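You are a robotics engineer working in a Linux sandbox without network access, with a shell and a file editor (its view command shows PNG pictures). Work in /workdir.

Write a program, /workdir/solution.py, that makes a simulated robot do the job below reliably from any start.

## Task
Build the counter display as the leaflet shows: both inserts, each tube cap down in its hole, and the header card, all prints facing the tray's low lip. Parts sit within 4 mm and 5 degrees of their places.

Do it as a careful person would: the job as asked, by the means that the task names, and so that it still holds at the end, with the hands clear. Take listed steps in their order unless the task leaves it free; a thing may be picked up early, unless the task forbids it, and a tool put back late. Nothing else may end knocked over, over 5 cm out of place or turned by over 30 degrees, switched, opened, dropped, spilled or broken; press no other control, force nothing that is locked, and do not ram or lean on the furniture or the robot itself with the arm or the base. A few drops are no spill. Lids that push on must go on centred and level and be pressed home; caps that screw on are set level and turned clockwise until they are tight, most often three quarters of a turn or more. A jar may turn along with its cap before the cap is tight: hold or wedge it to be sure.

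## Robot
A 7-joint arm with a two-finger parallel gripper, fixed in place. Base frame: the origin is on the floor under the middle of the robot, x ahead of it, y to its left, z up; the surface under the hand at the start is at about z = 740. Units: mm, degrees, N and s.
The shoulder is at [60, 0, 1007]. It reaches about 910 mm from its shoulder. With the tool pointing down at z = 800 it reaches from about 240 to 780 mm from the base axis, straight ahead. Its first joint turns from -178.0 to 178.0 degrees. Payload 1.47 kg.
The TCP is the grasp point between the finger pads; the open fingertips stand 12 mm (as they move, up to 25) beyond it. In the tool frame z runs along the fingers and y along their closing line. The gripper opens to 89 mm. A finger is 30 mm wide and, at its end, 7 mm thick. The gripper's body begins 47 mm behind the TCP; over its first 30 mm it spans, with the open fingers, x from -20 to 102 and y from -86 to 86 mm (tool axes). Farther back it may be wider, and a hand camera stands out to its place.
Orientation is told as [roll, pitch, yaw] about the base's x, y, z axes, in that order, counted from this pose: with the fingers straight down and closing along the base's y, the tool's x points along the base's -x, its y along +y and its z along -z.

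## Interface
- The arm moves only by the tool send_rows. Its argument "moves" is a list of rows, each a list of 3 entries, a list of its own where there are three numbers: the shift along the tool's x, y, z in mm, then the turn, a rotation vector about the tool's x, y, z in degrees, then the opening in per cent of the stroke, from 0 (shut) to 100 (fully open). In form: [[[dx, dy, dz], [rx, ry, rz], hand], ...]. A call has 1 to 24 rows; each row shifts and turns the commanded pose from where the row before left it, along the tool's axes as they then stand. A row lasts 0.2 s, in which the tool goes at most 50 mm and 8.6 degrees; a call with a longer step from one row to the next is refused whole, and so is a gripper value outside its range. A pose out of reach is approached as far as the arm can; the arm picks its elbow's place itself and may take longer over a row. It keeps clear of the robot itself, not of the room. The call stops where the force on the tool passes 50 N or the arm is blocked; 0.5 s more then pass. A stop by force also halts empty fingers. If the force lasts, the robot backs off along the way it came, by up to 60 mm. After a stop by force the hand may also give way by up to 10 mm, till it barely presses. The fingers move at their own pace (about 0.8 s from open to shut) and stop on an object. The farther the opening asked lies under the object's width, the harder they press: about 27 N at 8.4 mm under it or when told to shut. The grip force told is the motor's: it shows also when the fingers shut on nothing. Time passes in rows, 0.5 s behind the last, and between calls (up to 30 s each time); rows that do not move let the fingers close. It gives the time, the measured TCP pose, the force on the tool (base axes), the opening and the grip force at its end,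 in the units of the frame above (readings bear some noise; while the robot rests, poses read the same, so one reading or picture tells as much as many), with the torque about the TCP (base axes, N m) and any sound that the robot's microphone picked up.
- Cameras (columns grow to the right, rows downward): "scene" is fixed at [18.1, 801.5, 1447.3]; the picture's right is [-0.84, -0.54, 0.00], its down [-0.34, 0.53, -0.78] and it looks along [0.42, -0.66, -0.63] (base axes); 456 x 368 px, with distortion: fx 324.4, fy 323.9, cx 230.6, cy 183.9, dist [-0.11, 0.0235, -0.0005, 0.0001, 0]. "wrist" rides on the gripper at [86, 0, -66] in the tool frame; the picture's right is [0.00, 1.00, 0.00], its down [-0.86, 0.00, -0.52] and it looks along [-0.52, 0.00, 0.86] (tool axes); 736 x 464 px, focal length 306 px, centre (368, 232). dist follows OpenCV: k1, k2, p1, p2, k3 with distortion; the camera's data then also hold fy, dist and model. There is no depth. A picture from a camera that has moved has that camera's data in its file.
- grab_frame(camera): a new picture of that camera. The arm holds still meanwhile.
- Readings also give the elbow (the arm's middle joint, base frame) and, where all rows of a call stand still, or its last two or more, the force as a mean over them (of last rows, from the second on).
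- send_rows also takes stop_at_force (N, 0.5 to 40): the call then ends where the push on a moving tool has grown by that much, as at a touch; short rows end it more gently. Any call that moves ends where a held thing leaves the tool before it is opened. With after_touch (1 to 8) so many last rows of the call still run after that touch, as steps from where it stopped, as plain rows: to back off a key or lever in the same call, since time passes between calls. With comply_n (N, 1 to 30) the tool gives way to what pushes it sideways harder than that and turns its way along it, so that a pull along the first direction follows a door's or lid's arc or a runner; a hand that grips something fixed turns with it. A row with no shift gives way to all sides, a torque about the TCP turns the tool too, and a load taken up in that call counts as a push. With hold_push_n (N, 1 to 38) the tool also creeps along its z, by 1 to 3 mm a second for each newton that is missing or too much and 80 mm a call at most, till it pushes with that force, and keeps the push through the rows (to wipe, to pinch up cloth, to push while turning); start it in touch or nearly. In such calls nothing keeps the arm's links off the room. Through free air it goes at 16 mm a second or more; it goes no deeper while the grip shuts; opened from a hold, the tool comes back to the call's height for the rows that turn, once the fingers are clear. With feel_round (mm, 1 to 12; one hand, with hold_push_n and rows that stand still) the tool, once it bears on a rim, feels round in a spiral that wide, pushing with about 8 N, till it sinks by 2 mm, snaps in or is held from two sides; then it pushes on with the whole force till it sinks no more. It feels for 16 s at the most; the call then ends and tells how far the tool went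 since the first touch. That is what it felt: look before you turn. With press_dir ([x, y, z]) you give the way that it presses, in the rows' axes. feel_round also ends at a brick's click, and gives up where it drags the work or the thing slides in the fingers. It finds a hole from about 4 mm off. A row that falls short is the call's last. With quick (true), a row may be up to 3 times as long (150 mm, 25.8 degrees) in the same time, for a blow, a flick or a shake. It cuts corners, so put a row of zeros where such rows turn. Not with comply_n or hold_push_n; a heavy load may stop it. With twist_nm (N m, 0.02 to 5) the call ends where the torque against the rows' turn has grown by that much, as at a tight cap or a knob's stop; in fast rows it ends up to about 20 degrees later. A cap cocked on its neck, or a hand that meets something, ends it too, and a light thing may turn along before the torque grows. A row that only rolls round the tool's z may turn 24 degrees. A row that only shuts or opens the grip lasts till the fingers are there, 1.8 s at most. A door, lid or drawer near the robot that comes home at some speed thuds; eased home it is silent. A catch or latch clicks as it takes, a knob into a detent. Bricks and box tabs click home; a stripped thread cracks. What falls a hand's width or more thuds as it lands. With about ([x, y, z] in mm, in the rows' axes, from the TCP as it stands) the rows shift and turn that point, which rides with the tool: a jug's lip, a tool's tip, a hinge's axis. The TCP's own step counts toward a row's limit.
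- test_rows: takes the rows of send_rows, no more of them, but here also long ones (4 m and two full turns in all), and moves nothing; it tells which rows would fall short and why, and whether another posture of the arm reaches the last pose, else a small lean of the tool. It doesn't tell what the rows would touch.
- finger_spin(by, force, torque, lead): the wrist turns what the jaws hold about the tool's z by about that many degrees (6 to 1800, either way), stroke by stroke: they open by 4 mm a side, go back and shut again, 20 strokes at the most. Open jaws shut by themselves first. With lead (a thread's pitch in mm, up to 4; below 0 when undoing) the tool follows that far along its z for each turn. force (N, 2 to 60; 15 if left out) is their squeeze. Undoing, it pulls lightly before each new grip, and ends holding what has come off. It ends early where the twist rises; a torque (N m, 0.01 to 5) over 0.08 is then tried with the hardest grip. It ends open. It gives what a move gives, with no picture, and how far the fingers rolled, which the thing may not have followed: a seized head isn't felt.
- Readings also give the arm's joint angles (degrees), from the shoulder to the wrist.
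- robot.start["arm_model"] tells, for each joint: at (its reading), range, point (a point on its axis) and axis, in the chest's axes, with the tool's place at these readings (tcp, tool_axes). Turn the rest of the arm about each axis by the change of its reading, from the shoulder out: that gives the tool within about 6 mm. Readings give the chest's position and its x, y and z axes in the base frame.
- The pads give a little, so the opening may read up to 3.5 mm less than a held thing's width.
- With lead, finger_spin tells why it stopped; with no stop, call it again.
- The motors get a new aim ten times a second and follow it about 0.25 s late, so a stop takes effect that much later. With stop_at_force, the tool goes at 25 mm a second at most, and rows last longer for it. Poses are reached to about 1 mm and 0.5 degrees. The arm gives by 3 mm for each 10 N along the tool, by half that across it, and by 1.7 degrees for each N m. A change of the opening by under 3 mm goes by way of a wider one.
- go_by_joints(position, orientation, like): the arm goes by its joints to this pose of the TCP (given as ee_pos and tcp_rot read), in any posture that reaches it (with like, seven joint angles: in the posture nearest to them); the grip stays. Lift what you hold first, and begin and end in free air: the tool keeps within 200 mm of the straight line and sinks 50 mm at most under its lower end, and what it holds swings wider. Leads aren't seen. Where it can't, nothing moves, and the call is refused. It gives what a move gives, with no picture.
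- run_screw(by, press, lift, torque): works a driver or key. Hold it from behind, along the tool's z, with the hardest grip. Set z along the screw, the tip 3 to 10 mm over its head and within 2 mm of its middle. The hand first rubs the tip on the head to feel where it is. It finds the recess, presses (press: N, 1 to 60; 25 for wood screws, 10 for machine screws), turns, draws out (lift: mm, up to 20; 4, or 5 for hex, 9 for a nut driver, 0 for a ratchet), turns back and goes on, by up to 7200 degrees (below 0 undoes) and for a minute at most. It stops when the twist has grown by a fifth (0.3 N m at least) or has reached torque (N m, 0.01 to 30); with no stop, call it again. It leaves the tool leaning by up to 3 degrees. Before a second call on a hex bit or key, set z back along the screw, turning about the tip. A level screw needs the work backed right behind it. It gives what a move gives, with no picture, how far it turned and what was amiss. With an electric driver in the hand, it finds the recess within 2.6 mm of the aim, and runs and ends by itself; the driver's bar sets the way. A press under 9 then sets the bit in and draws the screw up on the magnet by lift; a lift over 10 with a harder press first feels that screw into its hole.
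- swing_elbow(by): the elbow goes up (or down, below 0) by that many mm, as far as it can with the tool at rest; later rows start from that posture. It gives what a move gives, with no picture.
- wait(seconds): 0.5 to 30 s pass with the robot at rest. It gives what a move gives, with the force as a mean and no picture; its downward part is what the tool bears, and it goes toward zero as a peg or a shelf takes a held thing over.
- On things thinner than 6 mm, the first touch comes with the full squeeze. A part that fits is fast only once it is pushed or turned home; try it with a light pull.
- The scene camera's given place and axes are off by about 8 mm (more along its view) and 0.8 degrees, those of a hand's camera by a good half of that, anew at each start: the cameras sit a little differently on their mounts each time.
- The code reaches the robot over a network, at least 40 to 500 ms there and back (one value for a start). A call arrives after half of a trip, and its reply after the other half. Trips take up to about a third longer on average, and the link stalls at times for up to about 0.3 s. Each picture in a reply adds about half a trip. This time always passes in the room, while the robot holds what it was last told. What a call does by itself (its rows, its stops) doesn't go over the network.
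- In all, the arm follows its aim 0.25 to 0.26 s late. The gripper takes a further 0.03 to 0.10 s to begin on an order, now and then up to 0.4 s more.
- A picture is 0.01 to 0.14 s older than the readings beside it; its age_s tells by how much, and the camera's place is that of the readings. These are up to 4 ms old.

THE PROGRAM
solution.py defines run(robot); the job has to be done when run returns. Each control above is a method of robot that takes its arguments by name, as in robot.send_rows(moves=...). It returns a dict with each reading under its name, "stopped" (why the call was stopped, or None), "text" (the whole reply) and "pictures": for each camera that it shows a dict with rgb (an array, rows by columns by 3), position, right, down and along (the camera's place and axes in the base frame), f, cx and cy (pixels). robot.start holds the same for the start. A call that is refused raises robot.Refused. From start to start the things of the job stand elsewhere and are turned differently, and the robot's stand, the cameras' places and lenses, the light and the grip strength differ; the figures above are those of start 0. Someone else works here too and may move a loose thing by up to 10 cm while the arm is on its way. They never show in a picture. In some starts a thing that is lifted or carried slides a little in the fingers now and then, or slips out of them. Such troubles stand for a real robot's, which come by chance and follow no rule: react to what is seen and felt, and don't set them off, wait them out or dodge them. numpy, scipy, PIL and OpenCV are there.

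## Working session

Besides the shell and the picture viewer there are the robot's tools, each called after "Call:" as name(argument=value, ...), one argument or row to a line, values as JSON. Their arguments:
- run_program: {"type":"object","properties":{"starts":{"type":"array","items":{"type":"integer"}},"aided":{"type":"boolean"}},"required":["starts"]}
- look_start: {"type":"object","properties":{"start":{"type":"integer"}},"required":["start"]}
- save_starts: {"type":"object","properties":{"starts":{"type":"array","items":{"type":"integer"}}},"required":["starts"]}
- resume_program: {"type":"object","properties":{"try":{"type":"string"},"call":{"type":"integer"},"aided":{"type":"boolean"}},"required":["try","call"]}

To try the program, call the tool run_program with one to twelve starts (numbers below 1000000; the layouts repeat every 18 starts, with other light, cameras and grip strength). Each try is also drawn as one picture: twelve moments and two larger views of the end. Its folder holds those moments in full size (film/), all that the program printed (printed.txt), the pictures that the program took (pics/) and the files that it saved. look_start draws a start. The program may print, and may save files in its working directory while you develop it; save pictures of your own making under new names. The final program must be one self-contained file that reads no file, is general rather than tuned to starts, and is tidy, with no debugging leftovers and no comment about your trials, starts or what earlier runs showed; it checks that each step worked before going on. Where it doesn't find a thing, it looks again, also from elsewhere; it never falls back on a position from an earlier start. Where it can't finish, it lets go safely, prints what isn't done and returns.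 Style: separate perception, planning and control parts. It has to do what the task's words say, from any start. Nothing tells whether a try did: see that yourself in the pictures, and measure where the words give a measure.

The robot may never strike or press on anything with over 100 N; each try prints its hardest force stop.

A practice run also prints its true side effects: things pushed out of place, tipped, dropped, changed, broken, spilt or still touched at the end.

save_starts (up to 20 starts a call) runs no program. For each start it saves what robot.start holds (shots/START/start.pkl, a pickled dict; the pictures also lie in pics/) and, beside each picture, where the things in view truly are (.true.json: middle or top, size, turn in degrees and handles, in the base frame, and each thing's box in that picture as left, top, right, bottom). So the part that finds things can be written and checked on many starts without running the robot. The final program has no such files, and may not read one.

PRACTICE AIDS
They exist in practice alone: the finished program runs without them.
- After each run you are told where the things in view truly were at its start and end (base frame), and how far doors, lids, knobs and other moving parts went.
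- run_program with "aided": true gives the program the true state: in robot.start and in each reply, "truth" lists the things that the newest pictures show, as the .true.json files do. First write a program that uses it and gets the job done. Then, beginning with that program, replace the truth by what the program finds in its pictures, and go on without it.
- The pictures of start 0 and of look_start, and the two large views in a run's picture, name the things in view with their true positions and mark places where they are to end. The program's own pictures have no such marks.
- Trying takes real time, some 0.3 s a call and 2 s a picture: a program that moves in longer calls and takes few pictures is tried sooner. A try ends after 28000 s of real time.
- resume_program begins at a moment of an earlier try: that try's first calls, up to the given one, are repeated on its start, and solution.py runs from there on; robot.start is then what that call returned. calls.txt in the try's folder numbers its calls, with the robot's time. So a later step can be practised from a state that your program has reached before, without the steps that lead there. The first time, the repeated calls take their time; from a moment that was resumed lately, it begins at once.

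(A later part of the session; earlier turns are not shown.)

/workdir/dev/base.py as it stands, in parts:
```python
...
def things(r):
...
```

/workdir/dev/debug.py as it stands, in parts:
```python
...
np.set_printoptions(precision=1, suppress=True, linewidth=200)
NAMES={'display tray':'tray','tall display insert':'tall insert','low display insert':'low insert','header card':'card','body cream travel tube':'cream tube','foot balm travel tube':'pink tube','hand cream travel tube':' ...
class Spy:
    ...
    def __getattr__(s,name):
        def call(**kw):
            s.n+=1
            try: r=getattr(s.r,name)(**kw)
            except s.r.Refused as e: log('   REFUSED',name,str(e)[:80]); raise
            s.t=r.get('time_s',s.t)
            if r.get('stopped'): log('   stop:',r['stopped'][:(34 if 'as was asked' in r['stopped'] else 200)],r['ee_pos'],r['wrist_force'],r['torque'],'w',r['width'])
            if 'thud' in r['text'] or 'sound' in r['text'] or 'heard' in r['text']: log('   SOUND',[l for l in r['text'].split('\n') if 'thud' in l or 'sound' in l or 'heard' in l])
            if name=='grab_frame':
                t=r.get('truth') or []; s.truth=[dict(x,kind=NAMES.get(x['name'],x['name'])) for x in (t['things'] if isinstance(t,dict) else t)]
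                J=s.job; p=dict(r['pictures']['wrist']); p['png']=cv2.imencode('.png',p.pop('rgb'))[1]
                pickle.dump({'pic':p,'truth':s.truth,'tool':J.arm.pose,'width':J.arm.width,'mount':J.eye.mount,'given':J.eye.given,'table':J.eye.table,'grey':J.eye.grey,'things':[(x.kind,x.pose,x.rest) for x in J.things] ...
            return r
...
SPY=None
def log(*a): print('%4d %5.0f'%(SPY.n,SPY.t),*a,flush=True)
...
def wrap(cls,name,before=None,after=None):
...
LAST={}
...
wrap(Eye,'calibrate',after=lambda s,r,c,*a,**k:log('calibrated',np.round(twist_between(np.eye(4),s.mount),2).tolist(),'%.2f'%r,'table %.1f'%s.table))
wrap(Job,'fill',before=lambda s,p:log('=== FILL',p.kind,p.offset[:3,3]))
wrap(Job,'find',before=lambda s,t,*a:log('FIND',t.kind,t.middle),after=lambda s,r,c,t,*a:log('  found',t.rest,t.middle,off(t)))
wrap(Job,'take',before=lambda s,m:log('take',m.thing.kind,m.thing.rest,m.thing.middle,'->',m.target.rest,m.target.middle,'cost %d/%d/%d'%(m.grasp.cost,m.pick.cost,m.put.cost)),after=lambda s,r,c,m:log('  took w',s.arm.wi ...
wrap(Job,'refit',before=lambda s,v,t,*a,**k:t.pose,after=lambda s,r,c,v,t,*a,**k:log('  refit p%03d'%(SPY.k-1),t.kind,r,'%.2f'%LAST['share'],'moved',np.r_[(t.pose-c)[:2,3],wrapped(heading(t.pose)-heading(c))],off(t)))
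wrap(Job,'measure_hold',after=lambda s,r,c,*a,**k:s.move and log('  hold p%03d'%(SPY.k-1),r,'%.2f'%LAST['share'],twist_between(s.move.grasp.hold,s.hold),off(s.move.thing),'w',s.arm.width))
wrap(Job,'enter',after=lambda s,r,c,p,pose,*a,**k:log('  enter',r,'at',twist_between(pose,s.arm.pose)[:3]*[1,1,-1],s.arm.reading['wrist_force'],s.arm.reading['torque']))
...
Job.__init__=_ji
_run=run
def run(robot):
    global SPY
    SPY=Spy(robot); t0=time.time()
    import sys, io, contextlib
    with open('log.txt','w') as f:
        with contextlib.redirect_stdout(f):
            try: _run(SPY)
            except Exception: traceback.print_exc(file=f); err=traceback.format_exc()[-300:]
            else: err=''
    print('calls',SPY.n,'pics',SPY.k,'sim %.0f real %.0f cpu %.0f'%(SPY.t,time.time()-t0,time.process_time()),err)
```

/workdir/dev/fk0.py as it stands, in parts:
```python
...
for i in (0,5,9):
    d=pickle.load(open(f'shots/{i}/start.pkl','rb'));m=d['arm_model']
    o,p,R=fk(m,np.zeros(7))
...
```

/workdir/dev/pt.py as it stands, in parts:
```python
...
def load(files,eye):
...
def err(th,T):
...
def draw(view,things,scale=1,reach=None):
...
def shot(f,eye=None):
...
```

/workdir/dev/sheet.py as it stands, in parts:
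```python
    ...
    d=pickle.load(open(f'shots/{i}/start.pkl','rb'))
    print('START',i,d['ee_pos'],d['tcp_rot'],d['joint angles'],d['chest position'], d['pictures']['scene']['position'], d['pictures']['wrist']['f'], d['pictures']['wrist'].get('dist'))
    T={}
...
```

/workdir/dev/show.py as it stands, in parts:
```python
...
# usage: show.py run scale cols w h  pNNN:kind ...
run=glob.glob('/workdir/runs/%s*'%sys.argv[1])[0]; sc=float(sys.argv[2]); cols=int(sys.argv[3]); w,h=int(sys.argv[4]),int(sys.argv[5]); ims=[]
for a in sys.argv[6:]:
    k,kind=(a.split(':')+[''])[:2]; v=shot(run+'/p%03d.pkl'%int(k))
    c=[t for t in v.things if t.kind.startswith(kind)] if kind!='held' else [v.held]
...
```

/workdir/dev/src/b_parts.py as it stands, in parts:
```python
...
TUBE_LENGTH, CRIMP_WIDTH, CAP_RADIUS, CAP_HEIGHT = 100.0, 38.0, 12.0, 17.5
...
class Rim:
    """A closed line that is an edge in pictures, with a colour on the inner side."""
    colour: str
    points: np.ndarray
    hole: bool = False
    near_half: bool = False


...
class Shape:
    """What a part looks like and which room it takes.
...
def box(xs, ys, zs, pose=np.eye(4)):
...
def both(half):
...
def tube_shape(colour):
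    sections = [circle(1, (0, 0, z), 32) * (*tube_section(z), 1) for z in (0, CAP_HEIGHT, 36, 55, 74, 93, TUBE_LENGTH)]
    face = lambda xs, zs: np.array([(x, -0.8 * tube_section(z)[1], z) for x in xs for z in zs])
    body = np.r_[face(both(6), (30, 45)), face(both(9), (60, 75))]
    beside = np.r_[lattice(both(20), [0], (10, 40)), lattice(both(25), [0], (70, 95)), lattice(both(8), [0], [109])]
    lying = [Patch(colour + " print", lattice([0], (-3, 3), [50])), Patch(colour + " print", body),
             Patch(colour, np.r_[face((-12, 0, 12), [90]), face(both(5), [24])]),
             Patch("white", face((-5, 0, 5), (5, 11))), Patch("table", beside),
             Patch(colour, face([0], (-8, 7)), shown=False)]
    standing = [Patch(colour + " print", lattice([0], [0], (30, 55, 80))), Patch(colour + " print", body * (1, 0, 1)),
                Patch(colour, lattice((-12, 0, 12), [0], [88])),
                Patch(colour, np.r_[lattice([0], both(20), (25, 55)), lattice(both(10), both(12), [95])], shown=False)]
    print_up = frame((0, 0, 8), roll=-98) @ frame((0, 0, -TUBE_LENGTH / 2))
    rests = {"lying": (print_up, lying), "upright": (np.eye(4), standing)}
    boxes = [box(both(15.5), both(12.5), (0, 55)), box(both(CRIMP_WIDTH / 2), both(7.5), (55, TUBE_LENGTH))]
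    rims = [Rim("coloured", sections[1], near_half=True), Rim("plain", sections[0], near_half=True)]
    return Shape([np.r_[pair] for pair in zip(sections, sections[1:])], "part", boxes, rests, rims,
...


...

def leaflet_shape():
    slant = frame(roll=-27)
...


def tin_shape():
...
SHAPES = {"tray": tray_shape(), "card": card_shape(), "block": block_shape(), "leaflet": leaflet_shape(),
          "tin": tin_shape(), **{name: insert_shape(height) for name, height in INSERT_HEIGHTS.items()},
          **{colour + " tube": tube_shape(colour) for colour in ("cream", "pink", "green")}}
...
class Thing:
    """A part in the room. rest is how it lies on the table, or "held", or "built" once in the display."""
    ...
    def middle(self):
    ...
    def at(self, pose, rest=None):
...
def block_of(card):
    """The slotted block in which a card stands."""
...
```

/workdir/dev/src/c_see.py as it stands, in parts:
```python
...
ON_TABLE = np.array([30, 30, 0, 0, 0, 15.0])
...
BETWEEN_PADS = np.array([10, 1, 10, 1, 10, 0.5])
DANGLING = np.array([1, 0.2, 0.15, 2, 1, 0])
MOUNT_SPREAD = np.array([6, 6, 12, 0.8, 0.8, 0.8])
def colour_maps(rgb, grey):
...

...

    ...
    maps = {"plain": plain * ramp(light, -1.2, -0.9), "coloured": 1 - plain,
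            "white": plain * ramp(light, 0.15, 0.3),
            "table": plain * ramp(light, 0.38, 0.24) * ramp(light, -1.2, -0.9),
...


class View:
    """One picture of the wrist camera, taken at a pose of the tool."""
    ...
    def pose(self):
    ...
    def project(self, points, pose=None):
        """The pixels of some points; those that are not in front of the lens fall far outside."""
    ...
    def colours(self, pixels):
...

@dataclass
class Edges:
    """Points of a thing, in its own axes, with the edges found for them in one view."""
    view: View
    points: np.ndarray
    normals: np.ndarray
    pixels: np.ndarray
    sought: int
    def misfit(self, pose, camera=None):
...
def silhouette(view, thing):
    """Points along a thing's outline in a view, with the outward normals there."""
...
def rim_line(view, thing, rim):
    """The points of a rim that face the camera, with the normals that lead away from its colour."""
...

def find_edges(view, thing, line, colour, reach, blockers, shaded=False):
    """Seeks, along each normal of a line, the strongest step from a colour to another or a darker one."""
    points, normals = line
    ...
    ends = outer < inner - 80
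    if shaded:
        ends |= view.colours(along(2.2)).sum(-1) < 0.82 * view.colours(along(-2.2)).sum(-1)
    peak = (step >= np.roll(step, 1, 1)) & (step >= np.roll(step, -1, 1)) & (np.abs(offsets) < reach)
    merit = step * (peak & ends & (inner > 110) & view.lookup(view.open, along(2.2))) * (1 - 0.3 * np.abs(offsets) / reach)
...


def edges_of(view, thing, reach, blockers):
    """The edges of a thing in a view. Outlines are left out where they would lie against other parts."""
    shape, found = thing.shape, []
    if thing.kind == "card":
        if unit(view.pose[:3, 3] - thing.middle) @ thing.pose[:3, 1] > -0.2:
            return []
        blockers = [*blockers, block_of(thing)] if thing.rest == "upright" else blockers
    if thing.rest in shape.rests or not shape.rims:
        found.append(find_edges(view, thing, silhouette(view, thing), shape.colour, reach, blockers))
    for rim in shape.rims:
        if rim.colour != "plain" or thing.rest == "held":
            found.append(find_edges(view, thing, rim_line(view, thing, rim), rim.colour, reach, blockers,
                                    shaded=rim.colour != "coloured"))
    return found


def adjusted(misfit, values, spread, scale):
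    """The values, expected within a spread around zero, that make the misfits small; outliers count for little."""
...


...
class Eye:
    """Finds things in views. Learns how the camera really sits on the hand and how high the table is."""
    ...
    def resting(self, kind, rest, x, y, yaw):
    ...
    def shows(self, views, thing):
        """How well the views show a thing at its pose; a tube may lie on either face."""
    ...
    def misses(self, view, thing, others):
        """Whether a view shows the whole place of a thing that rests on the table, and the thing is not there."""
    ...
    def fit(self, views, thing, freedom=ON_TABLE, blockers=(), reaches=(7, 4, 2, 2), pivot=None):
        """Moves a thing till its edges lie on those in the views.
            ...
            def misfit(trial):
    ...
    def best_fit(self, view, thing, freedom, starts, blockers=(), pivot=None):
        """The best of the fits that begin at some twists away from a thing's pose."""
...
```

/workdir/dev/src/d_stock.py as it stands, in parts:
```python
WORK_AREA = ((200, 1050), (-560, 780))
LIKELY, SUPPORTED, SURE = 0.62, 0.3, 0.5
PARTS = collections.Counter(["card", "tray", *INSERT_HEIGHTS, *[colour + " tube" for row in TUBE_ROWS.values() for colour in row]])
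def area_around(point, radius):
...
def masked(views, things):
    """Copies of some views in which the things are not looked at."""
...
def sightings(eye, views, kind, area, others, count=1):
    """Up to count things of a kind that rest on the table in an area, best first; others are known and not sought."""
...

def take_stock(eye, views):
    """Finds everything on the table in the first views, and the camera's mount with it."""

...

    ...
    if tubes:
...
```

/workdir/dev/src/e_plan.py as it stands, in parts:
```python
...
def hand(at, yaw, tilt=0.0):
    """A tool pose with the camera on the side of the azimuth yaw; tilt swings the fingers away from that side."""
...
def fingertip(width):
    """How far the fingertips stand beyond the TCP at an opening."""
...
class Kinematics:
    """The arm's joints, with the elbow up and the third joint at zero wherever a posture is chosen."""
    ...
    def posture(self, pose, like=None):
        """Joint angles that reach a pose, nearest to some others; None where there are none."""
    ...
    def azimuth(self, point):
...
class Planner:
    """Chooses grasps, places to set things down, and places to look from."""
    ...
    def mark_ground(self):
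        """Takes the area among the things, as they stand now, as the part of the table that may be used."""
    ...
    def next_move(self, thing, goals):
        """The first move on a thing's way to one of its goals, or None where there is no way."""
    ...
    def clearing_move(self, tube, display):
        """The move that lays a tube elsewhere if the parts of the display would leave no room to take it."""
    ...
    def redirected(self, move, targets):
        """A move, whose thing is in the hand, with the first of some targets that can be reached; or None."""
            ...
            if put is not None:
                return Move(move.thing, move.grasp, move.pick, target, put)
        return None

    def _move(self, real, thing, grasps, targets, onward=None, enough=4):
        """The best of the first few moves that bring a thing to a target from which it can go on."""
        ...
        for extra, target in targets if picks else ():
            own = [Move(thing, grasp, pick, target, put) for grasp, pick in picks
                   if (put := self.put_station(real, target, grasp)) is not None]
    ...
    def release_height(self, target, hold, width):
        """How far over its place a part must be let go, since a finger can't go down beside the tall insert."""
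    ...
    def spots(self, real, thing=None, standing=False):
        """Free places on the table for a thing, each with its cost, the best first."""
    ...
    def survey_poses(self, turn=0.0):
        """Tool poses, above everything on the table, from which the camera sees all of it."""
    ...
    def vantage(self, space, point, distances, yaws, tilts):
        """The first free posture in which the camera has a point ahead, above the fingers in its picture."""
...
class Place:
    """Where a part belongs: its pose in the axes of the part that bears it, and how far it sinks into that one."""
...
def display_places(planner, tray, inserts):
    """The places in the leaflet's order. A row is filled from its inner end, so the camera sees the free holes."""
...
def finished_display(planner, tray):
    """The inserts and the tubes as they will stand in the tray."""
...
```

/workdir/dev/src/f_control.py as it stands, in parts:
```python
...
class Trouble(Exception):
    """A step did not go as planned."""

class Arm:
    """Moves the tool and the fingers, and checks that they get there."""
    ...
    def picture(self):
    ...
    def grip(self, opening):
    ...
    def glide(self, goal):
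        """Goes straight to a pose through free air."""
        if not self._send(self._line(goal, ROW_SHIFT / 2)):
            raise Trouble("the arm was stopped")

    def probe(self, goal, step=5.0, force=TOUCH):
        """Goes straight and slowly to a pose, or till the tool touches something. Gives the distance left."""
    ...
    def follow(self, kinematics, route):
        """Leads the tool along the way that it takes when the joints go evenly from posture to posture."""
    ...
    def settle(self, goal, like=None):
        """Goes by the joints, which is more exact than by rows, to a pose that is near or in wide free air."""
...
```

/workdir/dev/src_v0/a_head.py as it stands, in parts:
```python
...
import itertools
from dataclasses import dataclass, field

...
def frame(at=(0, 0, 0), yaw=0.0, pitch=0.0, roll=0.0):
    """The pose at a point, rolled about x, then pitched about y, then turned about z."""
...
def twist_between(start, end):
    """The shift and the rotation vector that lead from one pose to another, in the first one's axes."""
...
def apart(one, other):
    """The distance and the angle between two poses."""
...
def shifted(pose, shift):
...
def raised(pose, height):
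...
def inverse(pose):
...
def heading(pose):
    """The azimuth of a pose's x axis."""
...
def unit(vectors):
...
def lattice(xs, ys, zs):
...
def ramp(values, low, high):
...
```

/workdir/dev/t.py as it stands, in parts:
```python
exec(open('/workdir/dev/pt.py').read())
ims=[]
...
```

View /workdir/view/a.png

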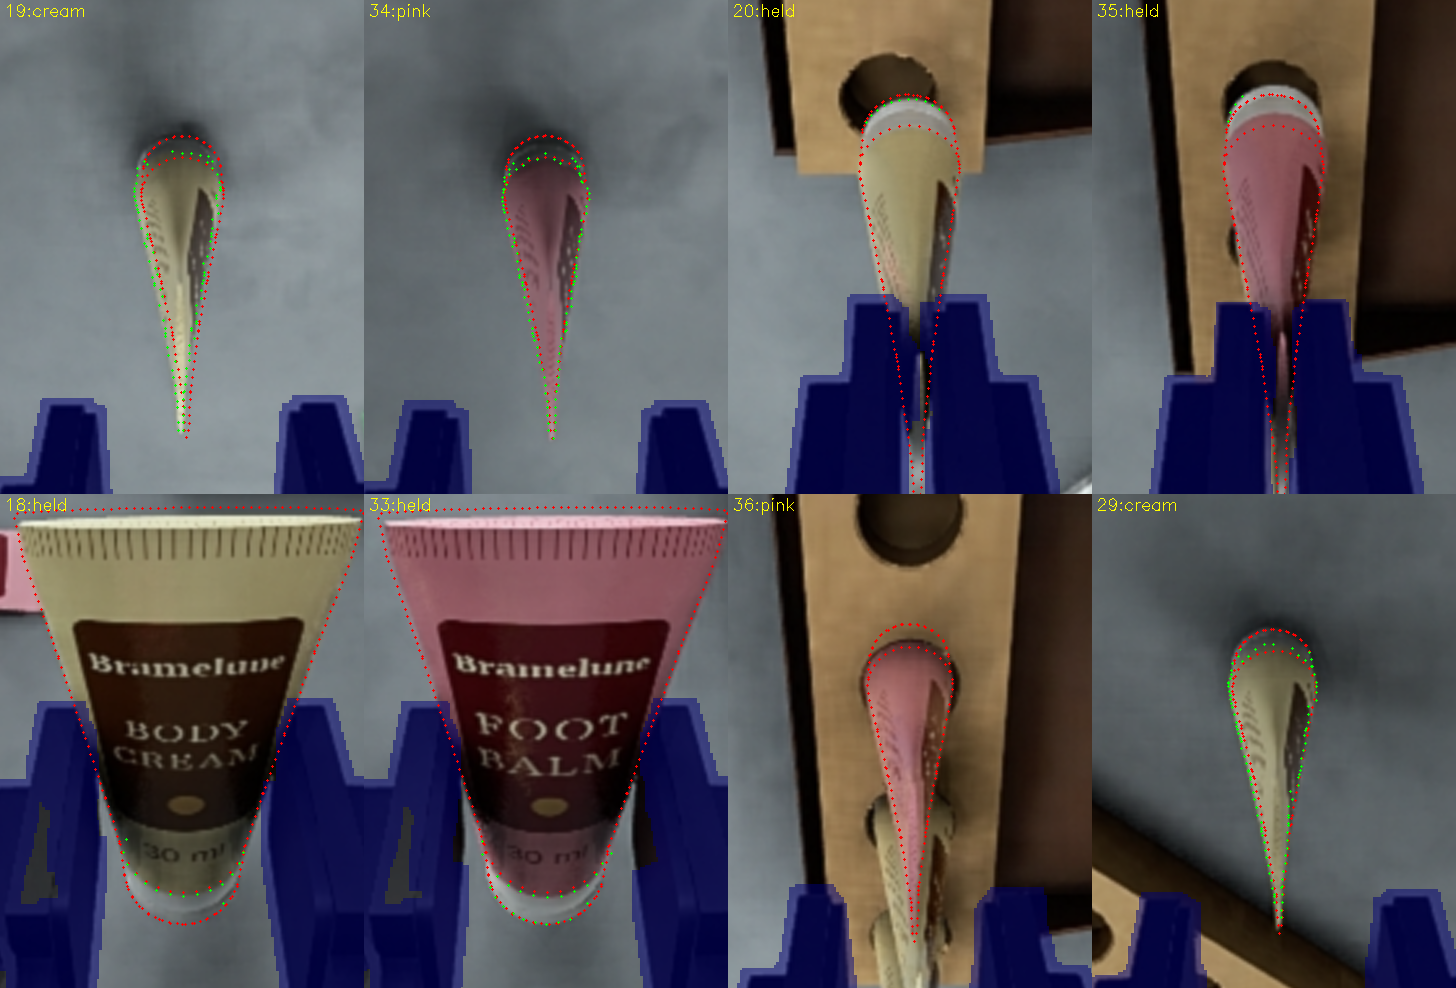

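```bash
cd /workdir && python3 - <<'EOF'
p='dev/src/b_parts.py'; s=open(p).read()
s=s.replace('''    """A closed line that is an edge in pictures, with a colour on the inner side."""
    colour: str
    points: np.ndarray
''','''    """A closed line that is an edge in pictures: a colour ends there, or gives way to a "darker" or "paler" one."""
    colour: str
    points: np.ndarray
    beyond: str = "darker"
''')
s=s.replace('''rims = [Rim("coloured", sections[1], near_half=True), Rim("plain", sections[0], near_half=True)]''','''rims = [Rim("coloured", sections[1], "paler", near_half=True), Rim("cap", sections[0], near_half=True)]''')
s=s.replace('''def leaflet_shape():''','''def obstacle_shape():
    return Shape([lattice(both(40), both(40), (0, 60))], "part", [box(both(40), both(40), (0, 60))], {})


def leaflet_shape():''').replace('''"tin": tin_shape(), **{name''','''"tin": tin_shape(), "obstacle": obstacle_shape(),
          **{name''')
open(p,'w').write(s)

p='dev/src/c_see.py'; s=open(p).read()
s=s.replace('''"white": plain * ramp(light, 0.15, 0.3),''','''"white": plain * ramp(light, 0.15, 0.3), "cap": ramp(strength, 0.34, 0.24) * ramp(light, -0.9, -0.6),''')
s=s.replace('''def find_edges(view, thing, line, colour, reach, blockers, shaded=False):
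    """Seeks, along each normal of a line, the strongest step from a colour to another or a darker one."""''','''def find_edges(view, thing, line, colour, reach, blockers, beyond=None):
    """Seeks, along each normal of a line, the strongest step from a colour to another, or to a darker or paler one."""''')
s=s.replace('''    if shaded:
        ends |= view.colours(along(2.2)).sum(-1) < 0.82 * view.colours(along(-2.2)).sum(-1)
''','''    if beyond == "darker":
        ends |= view.colours(along(2.2)).sum(-1) < 0.82 * view.colours(along(-2.2)).sum(-1)
    elif beyond == "paler":
        ends |= view.colours(along(2.2)).min(-1) > 1.18 * view.colours(along(-2.2)).min(-1)
''')
a=s.index('def edges_of'); b=s.index('def adjusted')
s=s[:a]+'''def edges_of(view, thing, reach, blockers):
    """The edges of a thing in a view. Those that lie in shadow or against a like colour are left out."""
    shape, facing = thing.shape, -unit(view.pose[:3, 3] - thing.middle) @ thing.pose[:3, 1]
    (points, normals), rims = silhouette(view, thing), shape.rims
    wanted = np.full(len(points), thing.rest in shape.rests)
    if thing.kind == "card":
        wanted[:] = facing > 0.2
        blockers = [*blockers, block_of(thing)] if thing.rest == "upright" else blockers
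    elif thing.is_tube:
        dangling = thing.rest == "held" and abs(facing) < 0.2
        wanted = (thing.rest == "lying") | ((points[:, 2] > CAP_HEIGHT) & ~dangling)
        rims = rims if dangling else rims[:1]
    return [find_edges(view, thing, (points[wanted], normals[wanted]), shape.colour, reach, blockers),
            *[find_edges(view, thing, rim_line(view, thing, rim), rim.colour, reach, blockers, rim.beyond) for rim in rims]]


'''+s[b:]
s=s.replace('''        dangling = thing.rest == "held" and abs(facing) < 0.2
        wanted = (thing.rest == "lying") | ((points[:, 2] > CAP_HEIGHT) & ~dangling)''','''        dangling = thing.rest == "held" and abs(facing) < 0.2
        wanted = (thing.rest == "lying") | ((points[:, 2] > CAP_HEIGHT) & (not dangling))''')
open(p,'w').write(s)
EOF
cat > dev/t5.py <<'EOF'
exec(open('/workdir/dev/pt.py').read())
for r,ks in (('014',(24,25,26,27)),('016',(18,19,20,21,23,28,29,30,31,33,34,35,36))):
  run=glob.glob('/workdir/runs/%s*'%r)[0]
  for k in ks:
    v=shot(run+'/p%03d.pkl'%k); th=min([t for t in v.things if t.is_tube],key=lambda t:np.linalg.norm(t.middle-v.d['tool'][:3,3]))
    O=[t for t in v.things if t is not th]; t0=time.time()
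    if th.rest=='held':
        f,sh=v.eye.fit([v],th,BETWEEN_PADS if v.d['sideways'] else DANGLING,reaches=(12,7,4,2,2),pivot=v.d['tool']@frame((0,0,18))); sw=0
    elif th.rest=='built': f,sh=v.eye.fit([v],th,np.array([1,1,0,2,2,15.]),[o for o in O if o.is_tube],(7,4,2,2)); sw=v.eye.shows([v],f.at(f.pose,'upright'))
    else: f,sh=v.eye.fit([v],th,ON_TABLE,O,(12,7,4,2,2)); sw=v.eye.shows([v],f)
    E=edges_of(v,f,2,[])
    print(k,th.kind[:4],th.rest,v.d['sideways'],err(f,v.truth),twist_between(th.pose,f.pose).round(1),'%.2f %.2f'%(sh,sw),[(len(e.points),e.sought,round(float(np.median(e.misfit(f.pose))),2) if len(e.points) else 0) for e in E])
EOF
python3 dev/t5.py
```

```text
24 crea held True [ 0.3  -0.53 -0.25] [ 1.2 -0.3 -0.2 -0.4 -1.2 -0.2] 0.80 0.00 [(78, 100, 0.01), (15, 15, -0.01)]
25 crea upright False [-1.24  0.58  1.6 ] [-0.4  0.4  0.   0.   0.   1.6] 0.73 0.96 [(73, 74, -0.26), (11, 15, -1.05)]
26 crea held False [-0.28  0.14 -0.1 ] [-2.9  0.6  0.   0.4  1.4  0. ] 0.83 0.00 [(0, 0, 0), (10, 15, -0.14), (15, 15, 0.11)]
27 crea built False [-0.93 -0.49 -1.3 ] [ 0.2  1.3  0.   0.7 -0.7 -1.3] 0.50 0.78 [(52, 77, -0.1), (2, 15, -1.19)]
18 crea held True [ 0.08 -1.1   0.39] [ 0.1 -0.2 -1.8 -0.4  0.   0.4] 0.80 0.00 [(89, 114, -0.03), (14, 14, -0.01)]
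19 crea upright False [-0.13  0.96  3.33] [1.  2.2 0.  0.  0.  3.3] 0.73 0.96 [(74, 74, -0.21), (12, 15, -0.37)]
20 crea held False [ 0.11 -0.16 -0.3 ] [-1.1 -0.1  0.  -0.   0.7 -0. ] 0.80 0.00 [(0, 0, 0), (9, 15, -0.41), (15, 15, 0.22)]
21 crea built False [-0.61 -0.37 -0.54] [ 0.2  0.9  0.   0.6  0.1 -0.3] 0.50 0.78 [(51, 76, -0.18), (1, 15, -1.68)]
23 crea held True [ 0.78 -0.93  0.05] [-0.1 -1.4 -0.4 -1.3  0.2 -0.1] 0.80 0.00 [(95, 119, 0.01), (14, 14, -0.02)]
28 crea held True [ 0.13 -0.61 -0.02] [-0.2 -0.3 -1.7 -0.6  0.3 -0.1] 0.68 0.00 [(71, 107, -0.0), (14, 14, -0.02)]
29 crea upright False [-2.1  -0.52  3.32] [-0.5  1.1  0.   0.   0.   3.3] 0.73 0.93 [(69, 76, -0.13), (7, 15, -0.93)]
30 crea held False [ 0.09 -1.35 -0.4 ] [ 1.5  0.5 -0.   0.3 -0.5 -0. ] 0.60 0.00 [(0, 0, 0), (9, 15, -1.13), (15, 15, 0.09)]
31 crea built False [0.83 3.11 1.67] [ 1.4 -0.1  0.   1.8  2.3  1.7] 0.14 0.41 [(4, 73, 0.17), (11, 14, -0.28)]
33 pink held True [ 0.15 -0.12  0.39] [-0.2 -0.3 -2.  -0.6  0.4  0.1] 0.93 0.00 [(113, 120, 0.02), (14, 14, -0.04)]
34 pink upright False [ 0.11  0.08 -0.03] [-0.8  0.3  0.   0.   0.  -0. ] 0.78 0.96 [(72, 73, -0.58), (15, 15, -0.42)]
35 pink held False [ 0.17 -1.38 -0.2 ] [ 2.7 -0.5  0.  -0.3 -1.  -0. ] 0.50 0.00 [(0, 0, 0), (9, 15, -1.34), (15, 15, 0.02)]
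36 pink built False [0.45 2.32 0.02] [ 1.6 -0.2 -0.   0.2  2.4  0.1] 0.09 0.96 [(0, 75, 0), (11, 15, -0.46)]
```

```bash
cd /workdir && cat > dev/t6.py <<'EOF'
exec(open('/workdir/dev/pt.py').read())
ims=[]
for a in sys.argv[1:]:
    r,k=a.split(':'); run=glob.glob('/workdir/runs/%s*'%r)[0]
    v=shot(run+'/p%03d.pkl'%int(k)); th=v.held
    f,sh=v.eye.fit([v],th,DANGLING,reaches=(12,7,4,2,2),pivot=v.d['tool']@frame((0,0,18)))
    sc=6; im=draw(v,[f],sc,2); u=v.project(f.pose[:3,3]); x0,y0=int((u[0]-32)*sc),int((u[1]-35)*sc)
    ims.append(im[y0:y0+60*sc,x0:x0+64*sc])
while len(ims)%4: ims.append(ims[0]*0)
cv2.imwrite('/workdir/view/a.png',np.vstack([np.hstack(ims[i:i+4]) for i in range(0,len(ims),4)]))
EOF
python3 dev/t6.py 014:26 016:20 016:30 016:35
```

```text
(no output)
```

View /workdir/view/a.png

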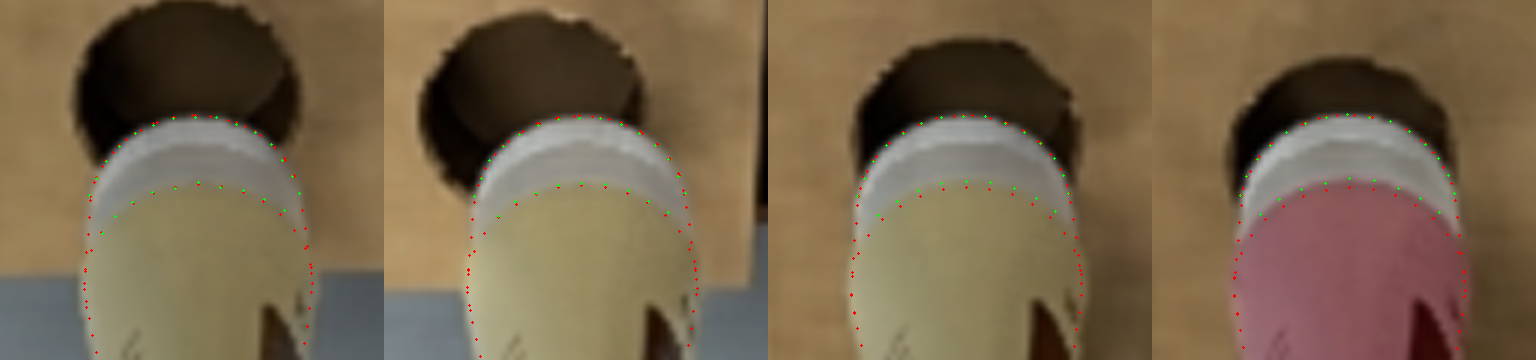

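```bash
cd /workdir && python3 - <<'EOF'
p='dev/src/c_see.py'; s=open(p).read()
s=s.replace('DANGLING = np.array([1, 0.2, 0.15, 2, 1, 0])','DANGLING = np.array([5, 0.2, 0.15, 2, 1.2, 0])')
open(p,'w').write(s)
p='dev/src/e_plan.py'; s=open(p).read()
s=s.replace('''@dataclass
class Move:
    thing: Thing
    grasp: Grasp
''','''@dataclass
class Move:
    """The way of a part from where it rests, its origin, to a target."""
    thing: Thing
    origin: Thing
    grasp: Grasp
''')
s=s.replace('''                return Move(move.thing, move.grasp, move.pick, target, put)''','''                return replace(move, target=target, put=put)''')
s=s.replace('''own = [Move(thing, grasp, pick, target, put) for grasp, pick in picks''','''own = [Move(real, thing.at(thing.pose), grasp, pick, target, put) for grasp, pick in picks''')
s=s.replace('''    def _move(self, real''','''    def resting_places(self, move):
        """Where a held thing can be let go other than in the display, the best first."""
        if move.thing.kind != "card":
            if move.thing.is_tube and move.target.rest != "lying":
                yield from self.spots(move.thing, standing=True)
            yield from self.spots(move.thing, move.origin)
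        yield 0, move.origin

    def _move(self, real''')
open(p,'w').write(s)
p='dev/src/a_head.py'; s=open(p).read()
s=s.replace('import dataclass, field','import dataclass, field, replace')
open(p,'w').write(s)
p='dev/src/f_control.py'; s=open(p).read()
s=s.replace('''class Arm:''','''class Bump(Trouble):
    """The arm was stopped on a way that was taken to be free."""


class Arm:''').replace('raise Trouble("the arm was stopped")','raise Bump("the arm was stopped")')
open(p,'w').write(s)
EOF
cat > dev/src/g_job.py <<'EOF'


# ======================================================================================
# The job
# ======================================================================================

SURVEY_HEIGHT, ATTEMPTS, SQUEEZE = 360.0, 14, 10.0
ENTRY_OFFSETS = ((0, 0), (0, 0), (1, 0), (-1, 0), (0, 1), (0, -1))


class Unfinished(Exception):
    """The job can't go on."""


class Job:
    """Leads through the steps, and keeps track of where the things are."""

    def __init__(self, robot):
        self.arm = Arm(robot)
        self.eye = Eye(robot.start["pictures"]["wrist"], self.arm.pose)
        self.kinematics = Kinematics(np.add(robot.start["chest position"], robot.start["arm_model"]["point"][0]))
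        self.things, self.places = [], []
        self.planner = Planner(self.kinematics, self.eye, self.things)
        self.move = None
        self.missed, self.lost = set(), set()

    def run(self):
        self.persist("find all parts", self.take_stock)
        self.persist("feel the table", self.touch_table)
        self.persist("measure the tray", self.calibrate)
        self.places = display_places(self.planner, self.the("tray"), {kind: self.the(kind) for kind in INSERT_HEIGHTS})
        self.persist("make room for the display", self.make_room)
        for place in self.places:
            self.fill(place)
        self.rise()

    def fill(self, place):
        self.persist(f"place the {place.kind}", lambda: self.advance(place))

    def persist(self, purpose, step):
        """Repeats a step till it tells that its purpose is met, and backs out of any trouble on the way."""
        trouble = None
        for _ in range(ATTEMPTS):
            try:
                if trouble is not None:
                    self.back_out(trouble)
                    trouble = None
                if step():
                    return
            except Trouble as latest:
                trouble = latest
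        raise Unfinished(f"could not {purpose}" + (f": {trouble}" if trouble else ""))

    def back_out(self, trouble):
        """Lifts the hand clear, notes what has left it, and looks round after a bump."""
        arm = self.arm
        arm.rest()
        dropped = self.move is not None and not self.holds()
        if dropped:
            thing, self.move = self.move.thing, None
            rest = next(iter(thing.shape.rests))
            thing.pose, thing.rest = self.eye.resting(thing.kind, rest, *arm.pose[:2, 3], heading(thing.pose)).pose, rest
            self.missed.add(thing)
        if arm.pose[2, 3] < self.eye.table + 200:
            arm.probe(raised(arm.pose, 50))
        if isinstance(trouble, Bump) and not dropped and self.planner.ground is not None:
            self.survey(0)

    def the(self, kind):
        return next(thing for thing in self.things if thing.kind == kind)

    def others(self, thing):
        return [other for other in self.things if other is not thing]

    # ---------------------------------------------------------------- getting about

    def space(self):
        if self.move is None:
            return self.planner.space(self.arm.opening)
        return self.planner.space(self.arm.width, self.move.thing, self.move.grasp.hold)

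    def travel(self, joints):
        route = self.space().route(self.arm.joints, joints)
        if route is None:
            raise Trouble("there is no free way for the arm")
        self.arm.follow(self.kinematics, route)

    def rise(self):
        height = self.eye.table + SURVEY_HEIGHT - self.arm.pose[2, 3]
        if height > 0:
            self.arm.glide(raised(self.arm.aim, height))

    # ---------------------------------------------------------------- looking

    def look(self):
        """Takes a picture, and notes the things that it shows to be gone from their places."""
        view = View(self.arm.picture(), self.arm.pose, self.eye)
        if self.move is not None:
            self.move.thing.pose = self.arm.pose @ self.move.grasp.hold
        if self.planner.ground is not None:
            self.missed |= {thing for thing in self.things if thing.kind in PARTS and thing not in self.lost
                            and self.eye.misses(view, thing, self.others(thing))}
        return view

    def look_at(self, point, distances, yaws, tilts):
        """A view of a point from the first free one of some sides, counted from straight outward; or None."""
        joints = self.planner.vantage(self.space(), point, distances, self.kinematics.azimuth(point) + np.array(yaws), tilts)
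        if joints is None:
            return None
        self.travel(joints)
        return self.look()

    def survey(self, turn):
        """Views of the whole table from high above it."""
        views = []
        for pose in self.planner.survey_poses(turn):
            joints = self.kinematics.posture(pose)
            if self.planner.ground is None:
                self.arm.settle(pose, joints)
            else:
                self.travel(joints)
            views.append(self.look())
        return views

    def take_stock(self):
        """Finds all parts, if need be from other angles."""
        self.rise()
        for turn in (0, 10, -10):
            self.overview = self.survey(turn)
            self.things[:] = stock_of(self.eye, self.overview)
            lacking = PARTS - collections.Counter(thing.kind for thing in self.things)
            if not lacking:
                self.planner.mark_ground()
                return True
        raise Unfinished("could not find the " + ", the ".join(lacking))

    def touch_table(self):
        """Measures the height of the table with the fingertips."""
        arm = self.arm
        arm.grip(40)
        peg = Thing("pink tube", frame((*self.the("tray").middle[:2], self.eye.table)))
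        for _, spot in self.planner.spots(peg, standing=True):
            point = spot.pose[:3, 3] + (0, 0, fingertip(40))
            pose = hand(point, self.kinematics.azimuth(point))
            station = self.planner.station(raised(pose, 3), [(0, 0, 40)], self.space())
            if station is not None:
                self.travel(station.before)
                touched = not arm.probe(raised(pose, 12)) and arm.probe(raised(pose, -15), step=2.5, force=3)
                if not touched:
                    raise self.blocked(spot)
                change = arm.pose[2, 3] - pose[2, 3]
                self.eye.table += change
                for thing in self.things:
                    thing.pose = raised(thing.pose, change)
                arm.glide(raised(pose, 50))
                return True
        raise Unfinished("there is no free spot on the table")

    def blocked(self, spot):
        """Keeps clear, from now on, of a spot where the table was not felt."""
        self.things.append(Thing("obstacle", frame((*spot.middle[:2], self.eye.table))))
        return Bump("the table was not where it was expected")

    def calibrate(self):
        """Fits the camera's mount, the tray and the parts to the overview and to close views from all sides."""
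        self.find_missed()
        tray, views = self.the("tray"), list(self.overview)
        for yaws, tilts in (((0, 30, -30), (0, -15)), ((90, 70, 50), (-10, -25, 5)), ((-90, -70, -50), (-10, -25, 5)),
                            ((-145, 145, -125, 125), (-10, 5, 20))):
            views.append(self.look_at(tray.middle, (250, 290, 330, 380), yaws, tilts))
        views = masked([view for view in views if view], [thing for thing in self.things if thing.kind in ("leaflet", "card")])
        flat = [thing for thing in self.things if thing.kind in PARTS and thing.kind != "card" and thing not in self.missed]
        self.eye.calibrate(views, flat, self.things)
        return tray not in self.missed

    def refit(self, view, thing):
        """Corrects a resting thing's pose by a view. Tells whether the view bears it out."""
        starts = [(x, 0, 0, 0, 0, 0) for x in ((0, HOLE_PITCH, -HOLE_PITCH) if thing.kind in INSERT_HEIGHTS else (0,))]
        fitted, share = self.eye.best_fit(view, thing, ON_TABLE, starts, self.others(thing))
        if share > SURE:
            thing.pose = fitted.pose
            self.missed.discard(thing)
        return share > SURE

    def expect(self, view, thing):
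        if not self.refit(view, thing):
            self.missed.add(thing)
            raise Trouble(f"the {thing.kind} is not where it was")

    def find(self, thing):
        """Looks for a thing that is not where it was: around that place from several sides, then everywhere."""
        point = np.r_[thing.middle[:2], self.eye.table]

        def outlooks():
            for yaws in ((0, 30, -30), (80, 55), (-80, -55)):
                yield [self.look_at(point, (380, 430, 330, 500), yaws, (-23, -10, -40, -55))], area_around(point, 190)
            yield self.survey(10 * (thing in self.lost)), WORK_AREA

        for views, area in outlooks():
            found = all(views) and sightings(self.eye, views, thing.kind, area, self.others(thing))
            if found:
                thing.pose, thing.rest = found[0].pose, found[0].rest
                if thing.kind == "card":
                    self.the("block").pose = block_of(thing).pose
                return True
        return False

    def find_missed(self):
        """Seeks the missed things; those that don't turn up are lost till they are needed."""
        while self.missed:
            thing = min(self.missed, key=self.things.index)
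            (self.lost.discard if self.find(thing) else self.lost.add)(thing)
            self.missed.discard(thing)

    # ---------------------------------------------------------------- moving parts

    def make_room(self):
        """Lays a tube aside that could not be taken any more once the display has grown. Tells if there is none."""
        self.find_missed()
        if self.move is None:
            display = finished_display(self.planner, self.the("tray"))
            moves = (self.planner.clearing_move(thing, display) for thing in self.things if thing.is_tube)
            move = next(filter(None, moves), None)
            if move is None:
                return True
            self.take(move)
        self.aim([(0, self.move.target)])
        self.set_down()
        return False

    def advance(self, place):
        """Makes the next move of a part toward its place, or to where it can get another grasp. Tells if it is there."""
        self.find_missed()
        if self.move is None:
            self.take(self.choose(place))
        target = self.move.target
        goals = sorted(place.goals(), key=lambda goal: apart(goal[1].pose, target.pose)[1])
        self.aim(goals if target.rest == "built" else [(0, target)])
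        if self.move.target.rest == "built":
            self.seat(place)
            return True
        self.set_down()
        return False

    def choose(self, place):
        """The next move of the handiest part for a place."""
        parts = [thing for thing in self.things if thing.kind == place.kind and thing.rest != "built"]
        parts.sort(key=lambda thing: np.linalg.norm(thing.middle - self.arm.pose[:3, 3]) + 1000 * (thing.rest == "lying"))
        moves = (self.planner.next_move(part, place.goals()) for part in parts if part not in self.lost)
        move = next(filter(None, moves), None)
        if move is None:
            if not self.lost & set(parts):
                raise Unfinished(f"there is no way to take the {place.kind}")
            self.missed |= self.lost & set(parts)
            raise Trouble("it is lost")
        return move

    def aim(self, targets):
        """Sends the held thing to the first of some targets that can be reached, or else back onto the table."""
        move = self.planner.redirected(self.move, itertools.chain(targets, self.planner.resting_places(self.move)))
        if move is None:
            raise Unfinished(f"there is no place for the {self.move.thing.kind}")
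        self.move = move

    def take(self, move):
        """Picks a thing up, after a last look at it."""
        arm, thing, grasp = self.arm, move.thing, move.grasp
        arm.grip(grasp.opening)
        self.travel(move.pick.before)
        view = self.look()
        if thing.kind != "card":
            self.expect(view, thing)
        pose = thing.pose @ inverse(move.origin.pose) @ grasp.pose
        if apart(pose, grasp.pose)[0] > 8:
            raise Trouble(f"the {thing.kind} has shifted")
        arm.settle(shifted(pose, 0.7 * move.pick.way))
        if not arm.probe(raised(pose, 2)):
            arm.settle(pose)
            arm.grip(grasp.width - SQUEEZE)
        if abs(arm.width - grasp.width) > 3.5 or arm.opening > grasp.width:
            arm.grip(grasp.opening)
            self.missed.add(thing)
            raise Trouble(f"the fingers missed the {thing.kind}")
        self.move, move.origin, thing.rest = move, thing.at(thing.pose), "held"
        arm.glide(shifted(pose, move.pick.way))
        if not thing.is_tube:
            self.measure_hold(self.look())

    def holds(self):
        """Whether the thing is still between the fingers."""
        return self.arm.width > self.arm.opening + 1.5

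    def measure_hold(self, view):
        """Corrects by a view how the thing sits in the fingers. Tells whether the view shows it there."""
        thing, grasp = self.move.thing, self.move.grasp
        if thing.kind == "card":
            return True
        if not self.holds():
            raise Trouble(f"the {thing.kind} has left the fingers")
        freedom = DANGLING if thing.is_tube and not grasp.sideways else BETWEEN_PADS
        pinch = self.arm.pose @ frame((0, 0, fingertip(grasp.width) - 5))
        fitted, share = self.eye.best_fit(view, thing, freedom, [np.zeros(6)], pivot=pinch)
        if share < 0.7:
            shifts = np.linspace(-60, 60, 9) if thing.kind in INSERT_HEIGHTS else (-10, 0, 10)
            starts = [(x, 0, 0, 0, tilt, 0) for x in shifts for tilt in np.linspace(-24, 24, 7)]
            other = self.eye.best_fit(view, thing, freedom, starts, pivot=pinch)
            fitted, share = other if other[1] > share + 0.1 else (fitted, share)
        if share > SURE:
            thing.pose, grasp.hold = fitted.pose, inverse(self.arm.pose) @ fitted.pose
        return share > SURE

    def tool_pose(self, target):
        """The tool pose that puts the held thing at a target; it must be near the one for which the way was planned."""
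        pose = target.pose @ inverse(self.move.grasp.hold)
        distance, angle = apart(target.pose, self.move.target.pose)
        sway = apart(self.move.put.pose @ self.move.grasp.hold, self.move.target.pose)[1]
        if distance > 8 or angle + sway > 4:
            raise Trouble(f"the way of the {target.kind} has changed")
        return pose

    def set_down(self):
        arm, move = self.arm, self.move
        self.travel(move.put.before)
        self.measure_hold(self.look())
        pose = self.tool_pose(move.target)
        arm.settle(raised(pose, 35))
        if arm.probe(raised(pose, 10)) or not arm.probe(raised(pose, -8), step=2.5, force=3):
            raise self.blocked(move.target) if self.holds() else Trouble("the thing has left the fingers")
        self.let_go(move.target, move.put.way)

    def let_go(self, target, way):
        thing = self.move.thing
        self.arm.grip(self.move.grasp.release)
        thing.pose, thing.rest, self.move = target.pose, target.rest, None
        self.arm.glide(shifted(self.arm.aim, way))

    def seat(self, place):
        """Lowers the held part into its place, and tries again beside it where it meets the rim."""
        arm, move = self.arm, self.move
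        self.travel(move.put.before)
        for across in ENTRY_OFFSETS:
            view = self.look()
            if not self.measure_hold(view):
                break
            self.expect(view, place.base)
            target = min((goal for _, goal in place.goals()), key=lambda goal: apart(goal.pose, move.target.pose)[1])
            if self.enter(place, shifted(self.tool_pose(target), place.pose[:3, :2] @ across)):
                self.let_go(place.goals()[0][1], move.put.way)
                place.part, place.base.rest = move.thing, "built"
                self.refit(self.look(), place.part if place.kind in INSERT_HEIGHTS else place.base)
                return
            arm.glide(shifted(move.put.pose, move.put.way))
        self.aim([])
        raise Trouble("it does not go in")

    def enter(self, place, pose):
        """Leads the tool down to a pose at which the held part sits in its place. Tells whether it got there.

        An insert goes down a little ahead of its place, clear of what stands behind it.
        """
        arm, back, grasp = self.arm, place.pose[:3, 1] * (place.kind in INSERT_HEIGHTS), self.move.grasp
        drop = self.planner.release_height(self.move.target, grasp.hold, grasp.release)
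        entry = raised(shifted(pose, -4 * back), drop or place.depth + 2)
        arm.settle(raised(entry, max(6, arm.pose[2, 3] - entry[2, 3])))
        if arm.probe(entry):
            return False
        if drop:
            arm.settle(raised(shifted(pose, 1.5 * back), drop))
            arm.settle(raised(pose, drop))
            return True
        arm.settle(entry)
        free = arm.rest()
        arm.settle(raised(entry, -4.5))
        if arm.rest() - free > 3:
            return False
        if back.any():
            if arm.probe(raised(shifted(pose, -4 * back), 4)) > 4:
                return False
            arm.settle(raised(pose, 4))
        return arm.probe(raised(pose, -6), step=3, force=3) < 12


def run(robot):
    Job(robot).run()
EOF
sed -i 's/^def take_stock(/def stock_of(/' dev/src/d_stock.py; sed -i 's/take_stock/stock_of/' dev/t1.py
python3 - <<'EOF'
p='/workdir/dev/debug.py'; s=open(p).read()
s=s.replace("'hold':J.hold if J.move else None","'hold':J.move.grasp.hold if J.move else None")
s=s.replace("wrap(Job,'fill',before=lambda s,p:log('=== FILL',p.kind,p.offset[:3,3]))","""def dump(s,p):
    k=s.places.index(p) if False else [i for i,q in enumerate(s.places) if q is p][0]
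    log('=== FILL',k,p.kind,p.offset[:3,3])
    st={k_:v for k_,v in SPY.start.items() if k_ in('chest position','arm_model')}
    pickle.dump(dict(k=k,start=st,given=s.eye.given,mount=s.eye.mount,table=s.eye.table,grey=s.eye.grey,ground=s.planner.ground,things=[(x.kind,x.pose,x.rest) for x in s.things],
        places=[(q.kind,s.things.index(q.base),q.offset,q.depth,s.things.index(q.part) if q.part else None) for q in s.places],aim=s.arm.aim,opening=s.arm.opening,reading={a:b for a,b in s.arm.reading.items() if a not in('pictures','truth')}),open('state%d.pk'%k,'wb'))
wrap(Job,'fill',before=dump)""")
s=s.replace("after=lambda s,r,c,t,*a:log('  found',t.rest","after=lambda s,r,c,t,*a:log('  found',r,t.rest")
s=s.replace("wrap(Job,'measure_hold',after=lambda s,r,c,*a,**k:s.move and log('  hold p%03d'%(SPY.k-1),r,'%.2f'%LAST['share'],twist_between(s.move.grasp.hold,s.hold),","wrap(Job,'measure_hold',before=lambda s,*a,**k:s.move.grasp.hold,after=lambda s,r,c,*a,**k:s.move and log('  hold p%03d'%(SPY.k-1),r,'%.2f'%LAST['share'],twist_between(c,s.move.grasp.hold),")
s=s.replace("_run=run\n","""_run=run
RESUME=None
def resumed(r):
    d=pickle.load(open(RESUME,'rb')); r.start={**d['reading'],**d['start'],'pictures':{'wrist':dict(position=[0,0,0],right=[1,0,0],down=[0,1,0],along=[0,0,1])}}
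    J=Job(r); J.eye.given,J.eye.mount,J.eye.table,J.eye.grey=d['given'],d['mount'],d['table'],d['grey']; J.planner.ground=d['ground']
    J.things[:]=[Thing(*t) for t in d['things']]; J.arm.aim,J.arm.opening=d['aim'],d['opening']
    J.places=[Place(a,J.things[b],c,e,None if f is None else J.things[f]) for a,b,c,e,f in d['places']]
    for p in J.places[d['k']:RESUME_END]: J.fill(p)
    if RESUME_END>10 and hasattr(J,'inspect'): J.inspect()
    J.rise()
""").replace("try: _run(SPY)","try: (resumed if RESUME else _run)(SPY)").replace("err=traceback.format_exc()[-300:]","err=traceback.format_exc().strip().split('\\n')[-1]")
open(p,'w').write(s)
EOF
cat > dev/mk.sh <<'EOF'
#!/bin/sh
# mk.sh | mk.sh final | mk.sh resume RUNDIR K [END]
cd /workdir; cat dev/src/*.py > solution.py; [ "$1" = final ] || cat dev/debug.py >> solution.py
if [ "$1" = resume ]; then echo "RESUME='/workdir/runs/$2/state$3.pk'; RESUME_END=${4:-11}" >> solution.py; grep "=== FILL $3 " runs/$2/log.txt; fi
python3 -m py_compile solution.py; python3 -m pyflakes solution.py 2>/dev/null | head; rm -rf __pycache__
EOF
dev/mk.sh; python3 dev/t5.py | grep 'held False'
```

```text
26 crea held False [-0.3  -0.19 -0.1 ] [-2.8  0.6  0.   0.4  1.  -0. ] 0.80 0.00 [(0, 0, 0), (10, 15, -0.24), (15, 15, 0.14)]
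20 crea held False [ 0.12  0.03 -0.3 ] [-1.2 -0.1  0.  -0.   1.  -0. ] 0.80 0.00 [(0, 0, 0), (9, 15, -0.31), (15, 15, 0.19)]
30 crea held False [ 0.13 -0.14 -0.39] [ 1.5  0.5  0.   0.3  0.9 -0. ] 0.83 0.00 [(0, 0, 0), (10, 15, -0.35), (15, 15, 0.18)]
35 pink held False [ 0.21  0.2  -0.2 ] [ 2.7 -0.5  0.  -0.3  0.8 -0. ] 0.80 0.00 [(0, 0, 0), (9, 15, -0.33), (15, 15, 0.14)]
```

Call:
run_program(
  starts=[0],
  aided=true,
)

```text
start 0: the program ran to its end; ended at 1808 s after 1187 calls; force stops 0; side effects: disp header is still touched; picture: runs/018_start0/film.png
truly, at the start (base frame, mm): display tray middle [526.0, 145.0, 759.0], turned 89.0 degrees; tall display insert middle [532.0, 418.0, 767.0], turned 97.0 degrees; low display insert middle [425.0, 373.0, 756.0], turned -92.0 degrees; header card middle [622.0, -160.0, 848.0], turned -130.0 degrees; body cream travel tube middle [368.0, 531.0, 748.0], turned -82.0 degrees; body cream travel tube middle [312.0, -141.0, 748.0], turned -85.0 degrees; foot balm travel tube middle [309.0, 340.0, 748.0], turned -90.0 degrees; foot balm travel tube middle [406.0, -322.0, 748.0], turned -64.0 degrees; foot balm travel tube middle [370.0, -8.0, 748.0], turned -85.0 degrees; hand cream travel tube middle [321.0, 442.0, 748.0], turned -92.0 degrees; hand cream travel tube middle [323.0, -220.0, 748.0], turned -78.0 degrees; hand cream travel tube middle [288.0, 200.0, 748.0], turned -103.0 degrees; slotted block middle [624.0, -162.0, 757.0], turned -130.0 degrees
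truly, at the end (base frame, mm): display tray middle [384.0, -121.0, 759.0], turned 128.0 degrees; tall display insert middle [364.0, -139.0, 771.0], turned 128.0 degrees; low display insert middle [410.0, -102.0, 760.0], turned -52.0 degrees; header card middle [480.0, 91.0, 910.0], turned 87.0 degrees; body cream travel tube middle [378.0, -157.0, 830.0], turned 136.0 degrees; body cream travel tube middle [408.0, -194.0, 830.0], turned 129.0 degrees; foot balm travel tube middle [320.0, -84.0, 830.0], turned 139.0 degrees; foot balm travel tube middle [453.0, -159.0, 808.0], turned 123.0 degrees; foot balm travel tube middle [350.0, -120.0, 830.0], turned 127.0 degrees; hand cream travel tube middle [396.0, -82.0, 808.0], turned 120.0 degrees; hand cream travel tube middle [366.0, -48.0, 808.0], turned 137.0 degrees; hand cream travel tube middle [424.0, -121.0, 808.0], turned 134.0 degrees; slotted block middle [629.0, -169.0, 757.0], turned -123.0 degrees; display leaflet middle [749.0, 293.0, 873.0], turned -81.0 degrees
calls 1187 pics 231 sim 1808 real 1544 cpu 69 <run_path>.Unfinished: could not place the card: the tray is not where it was
```

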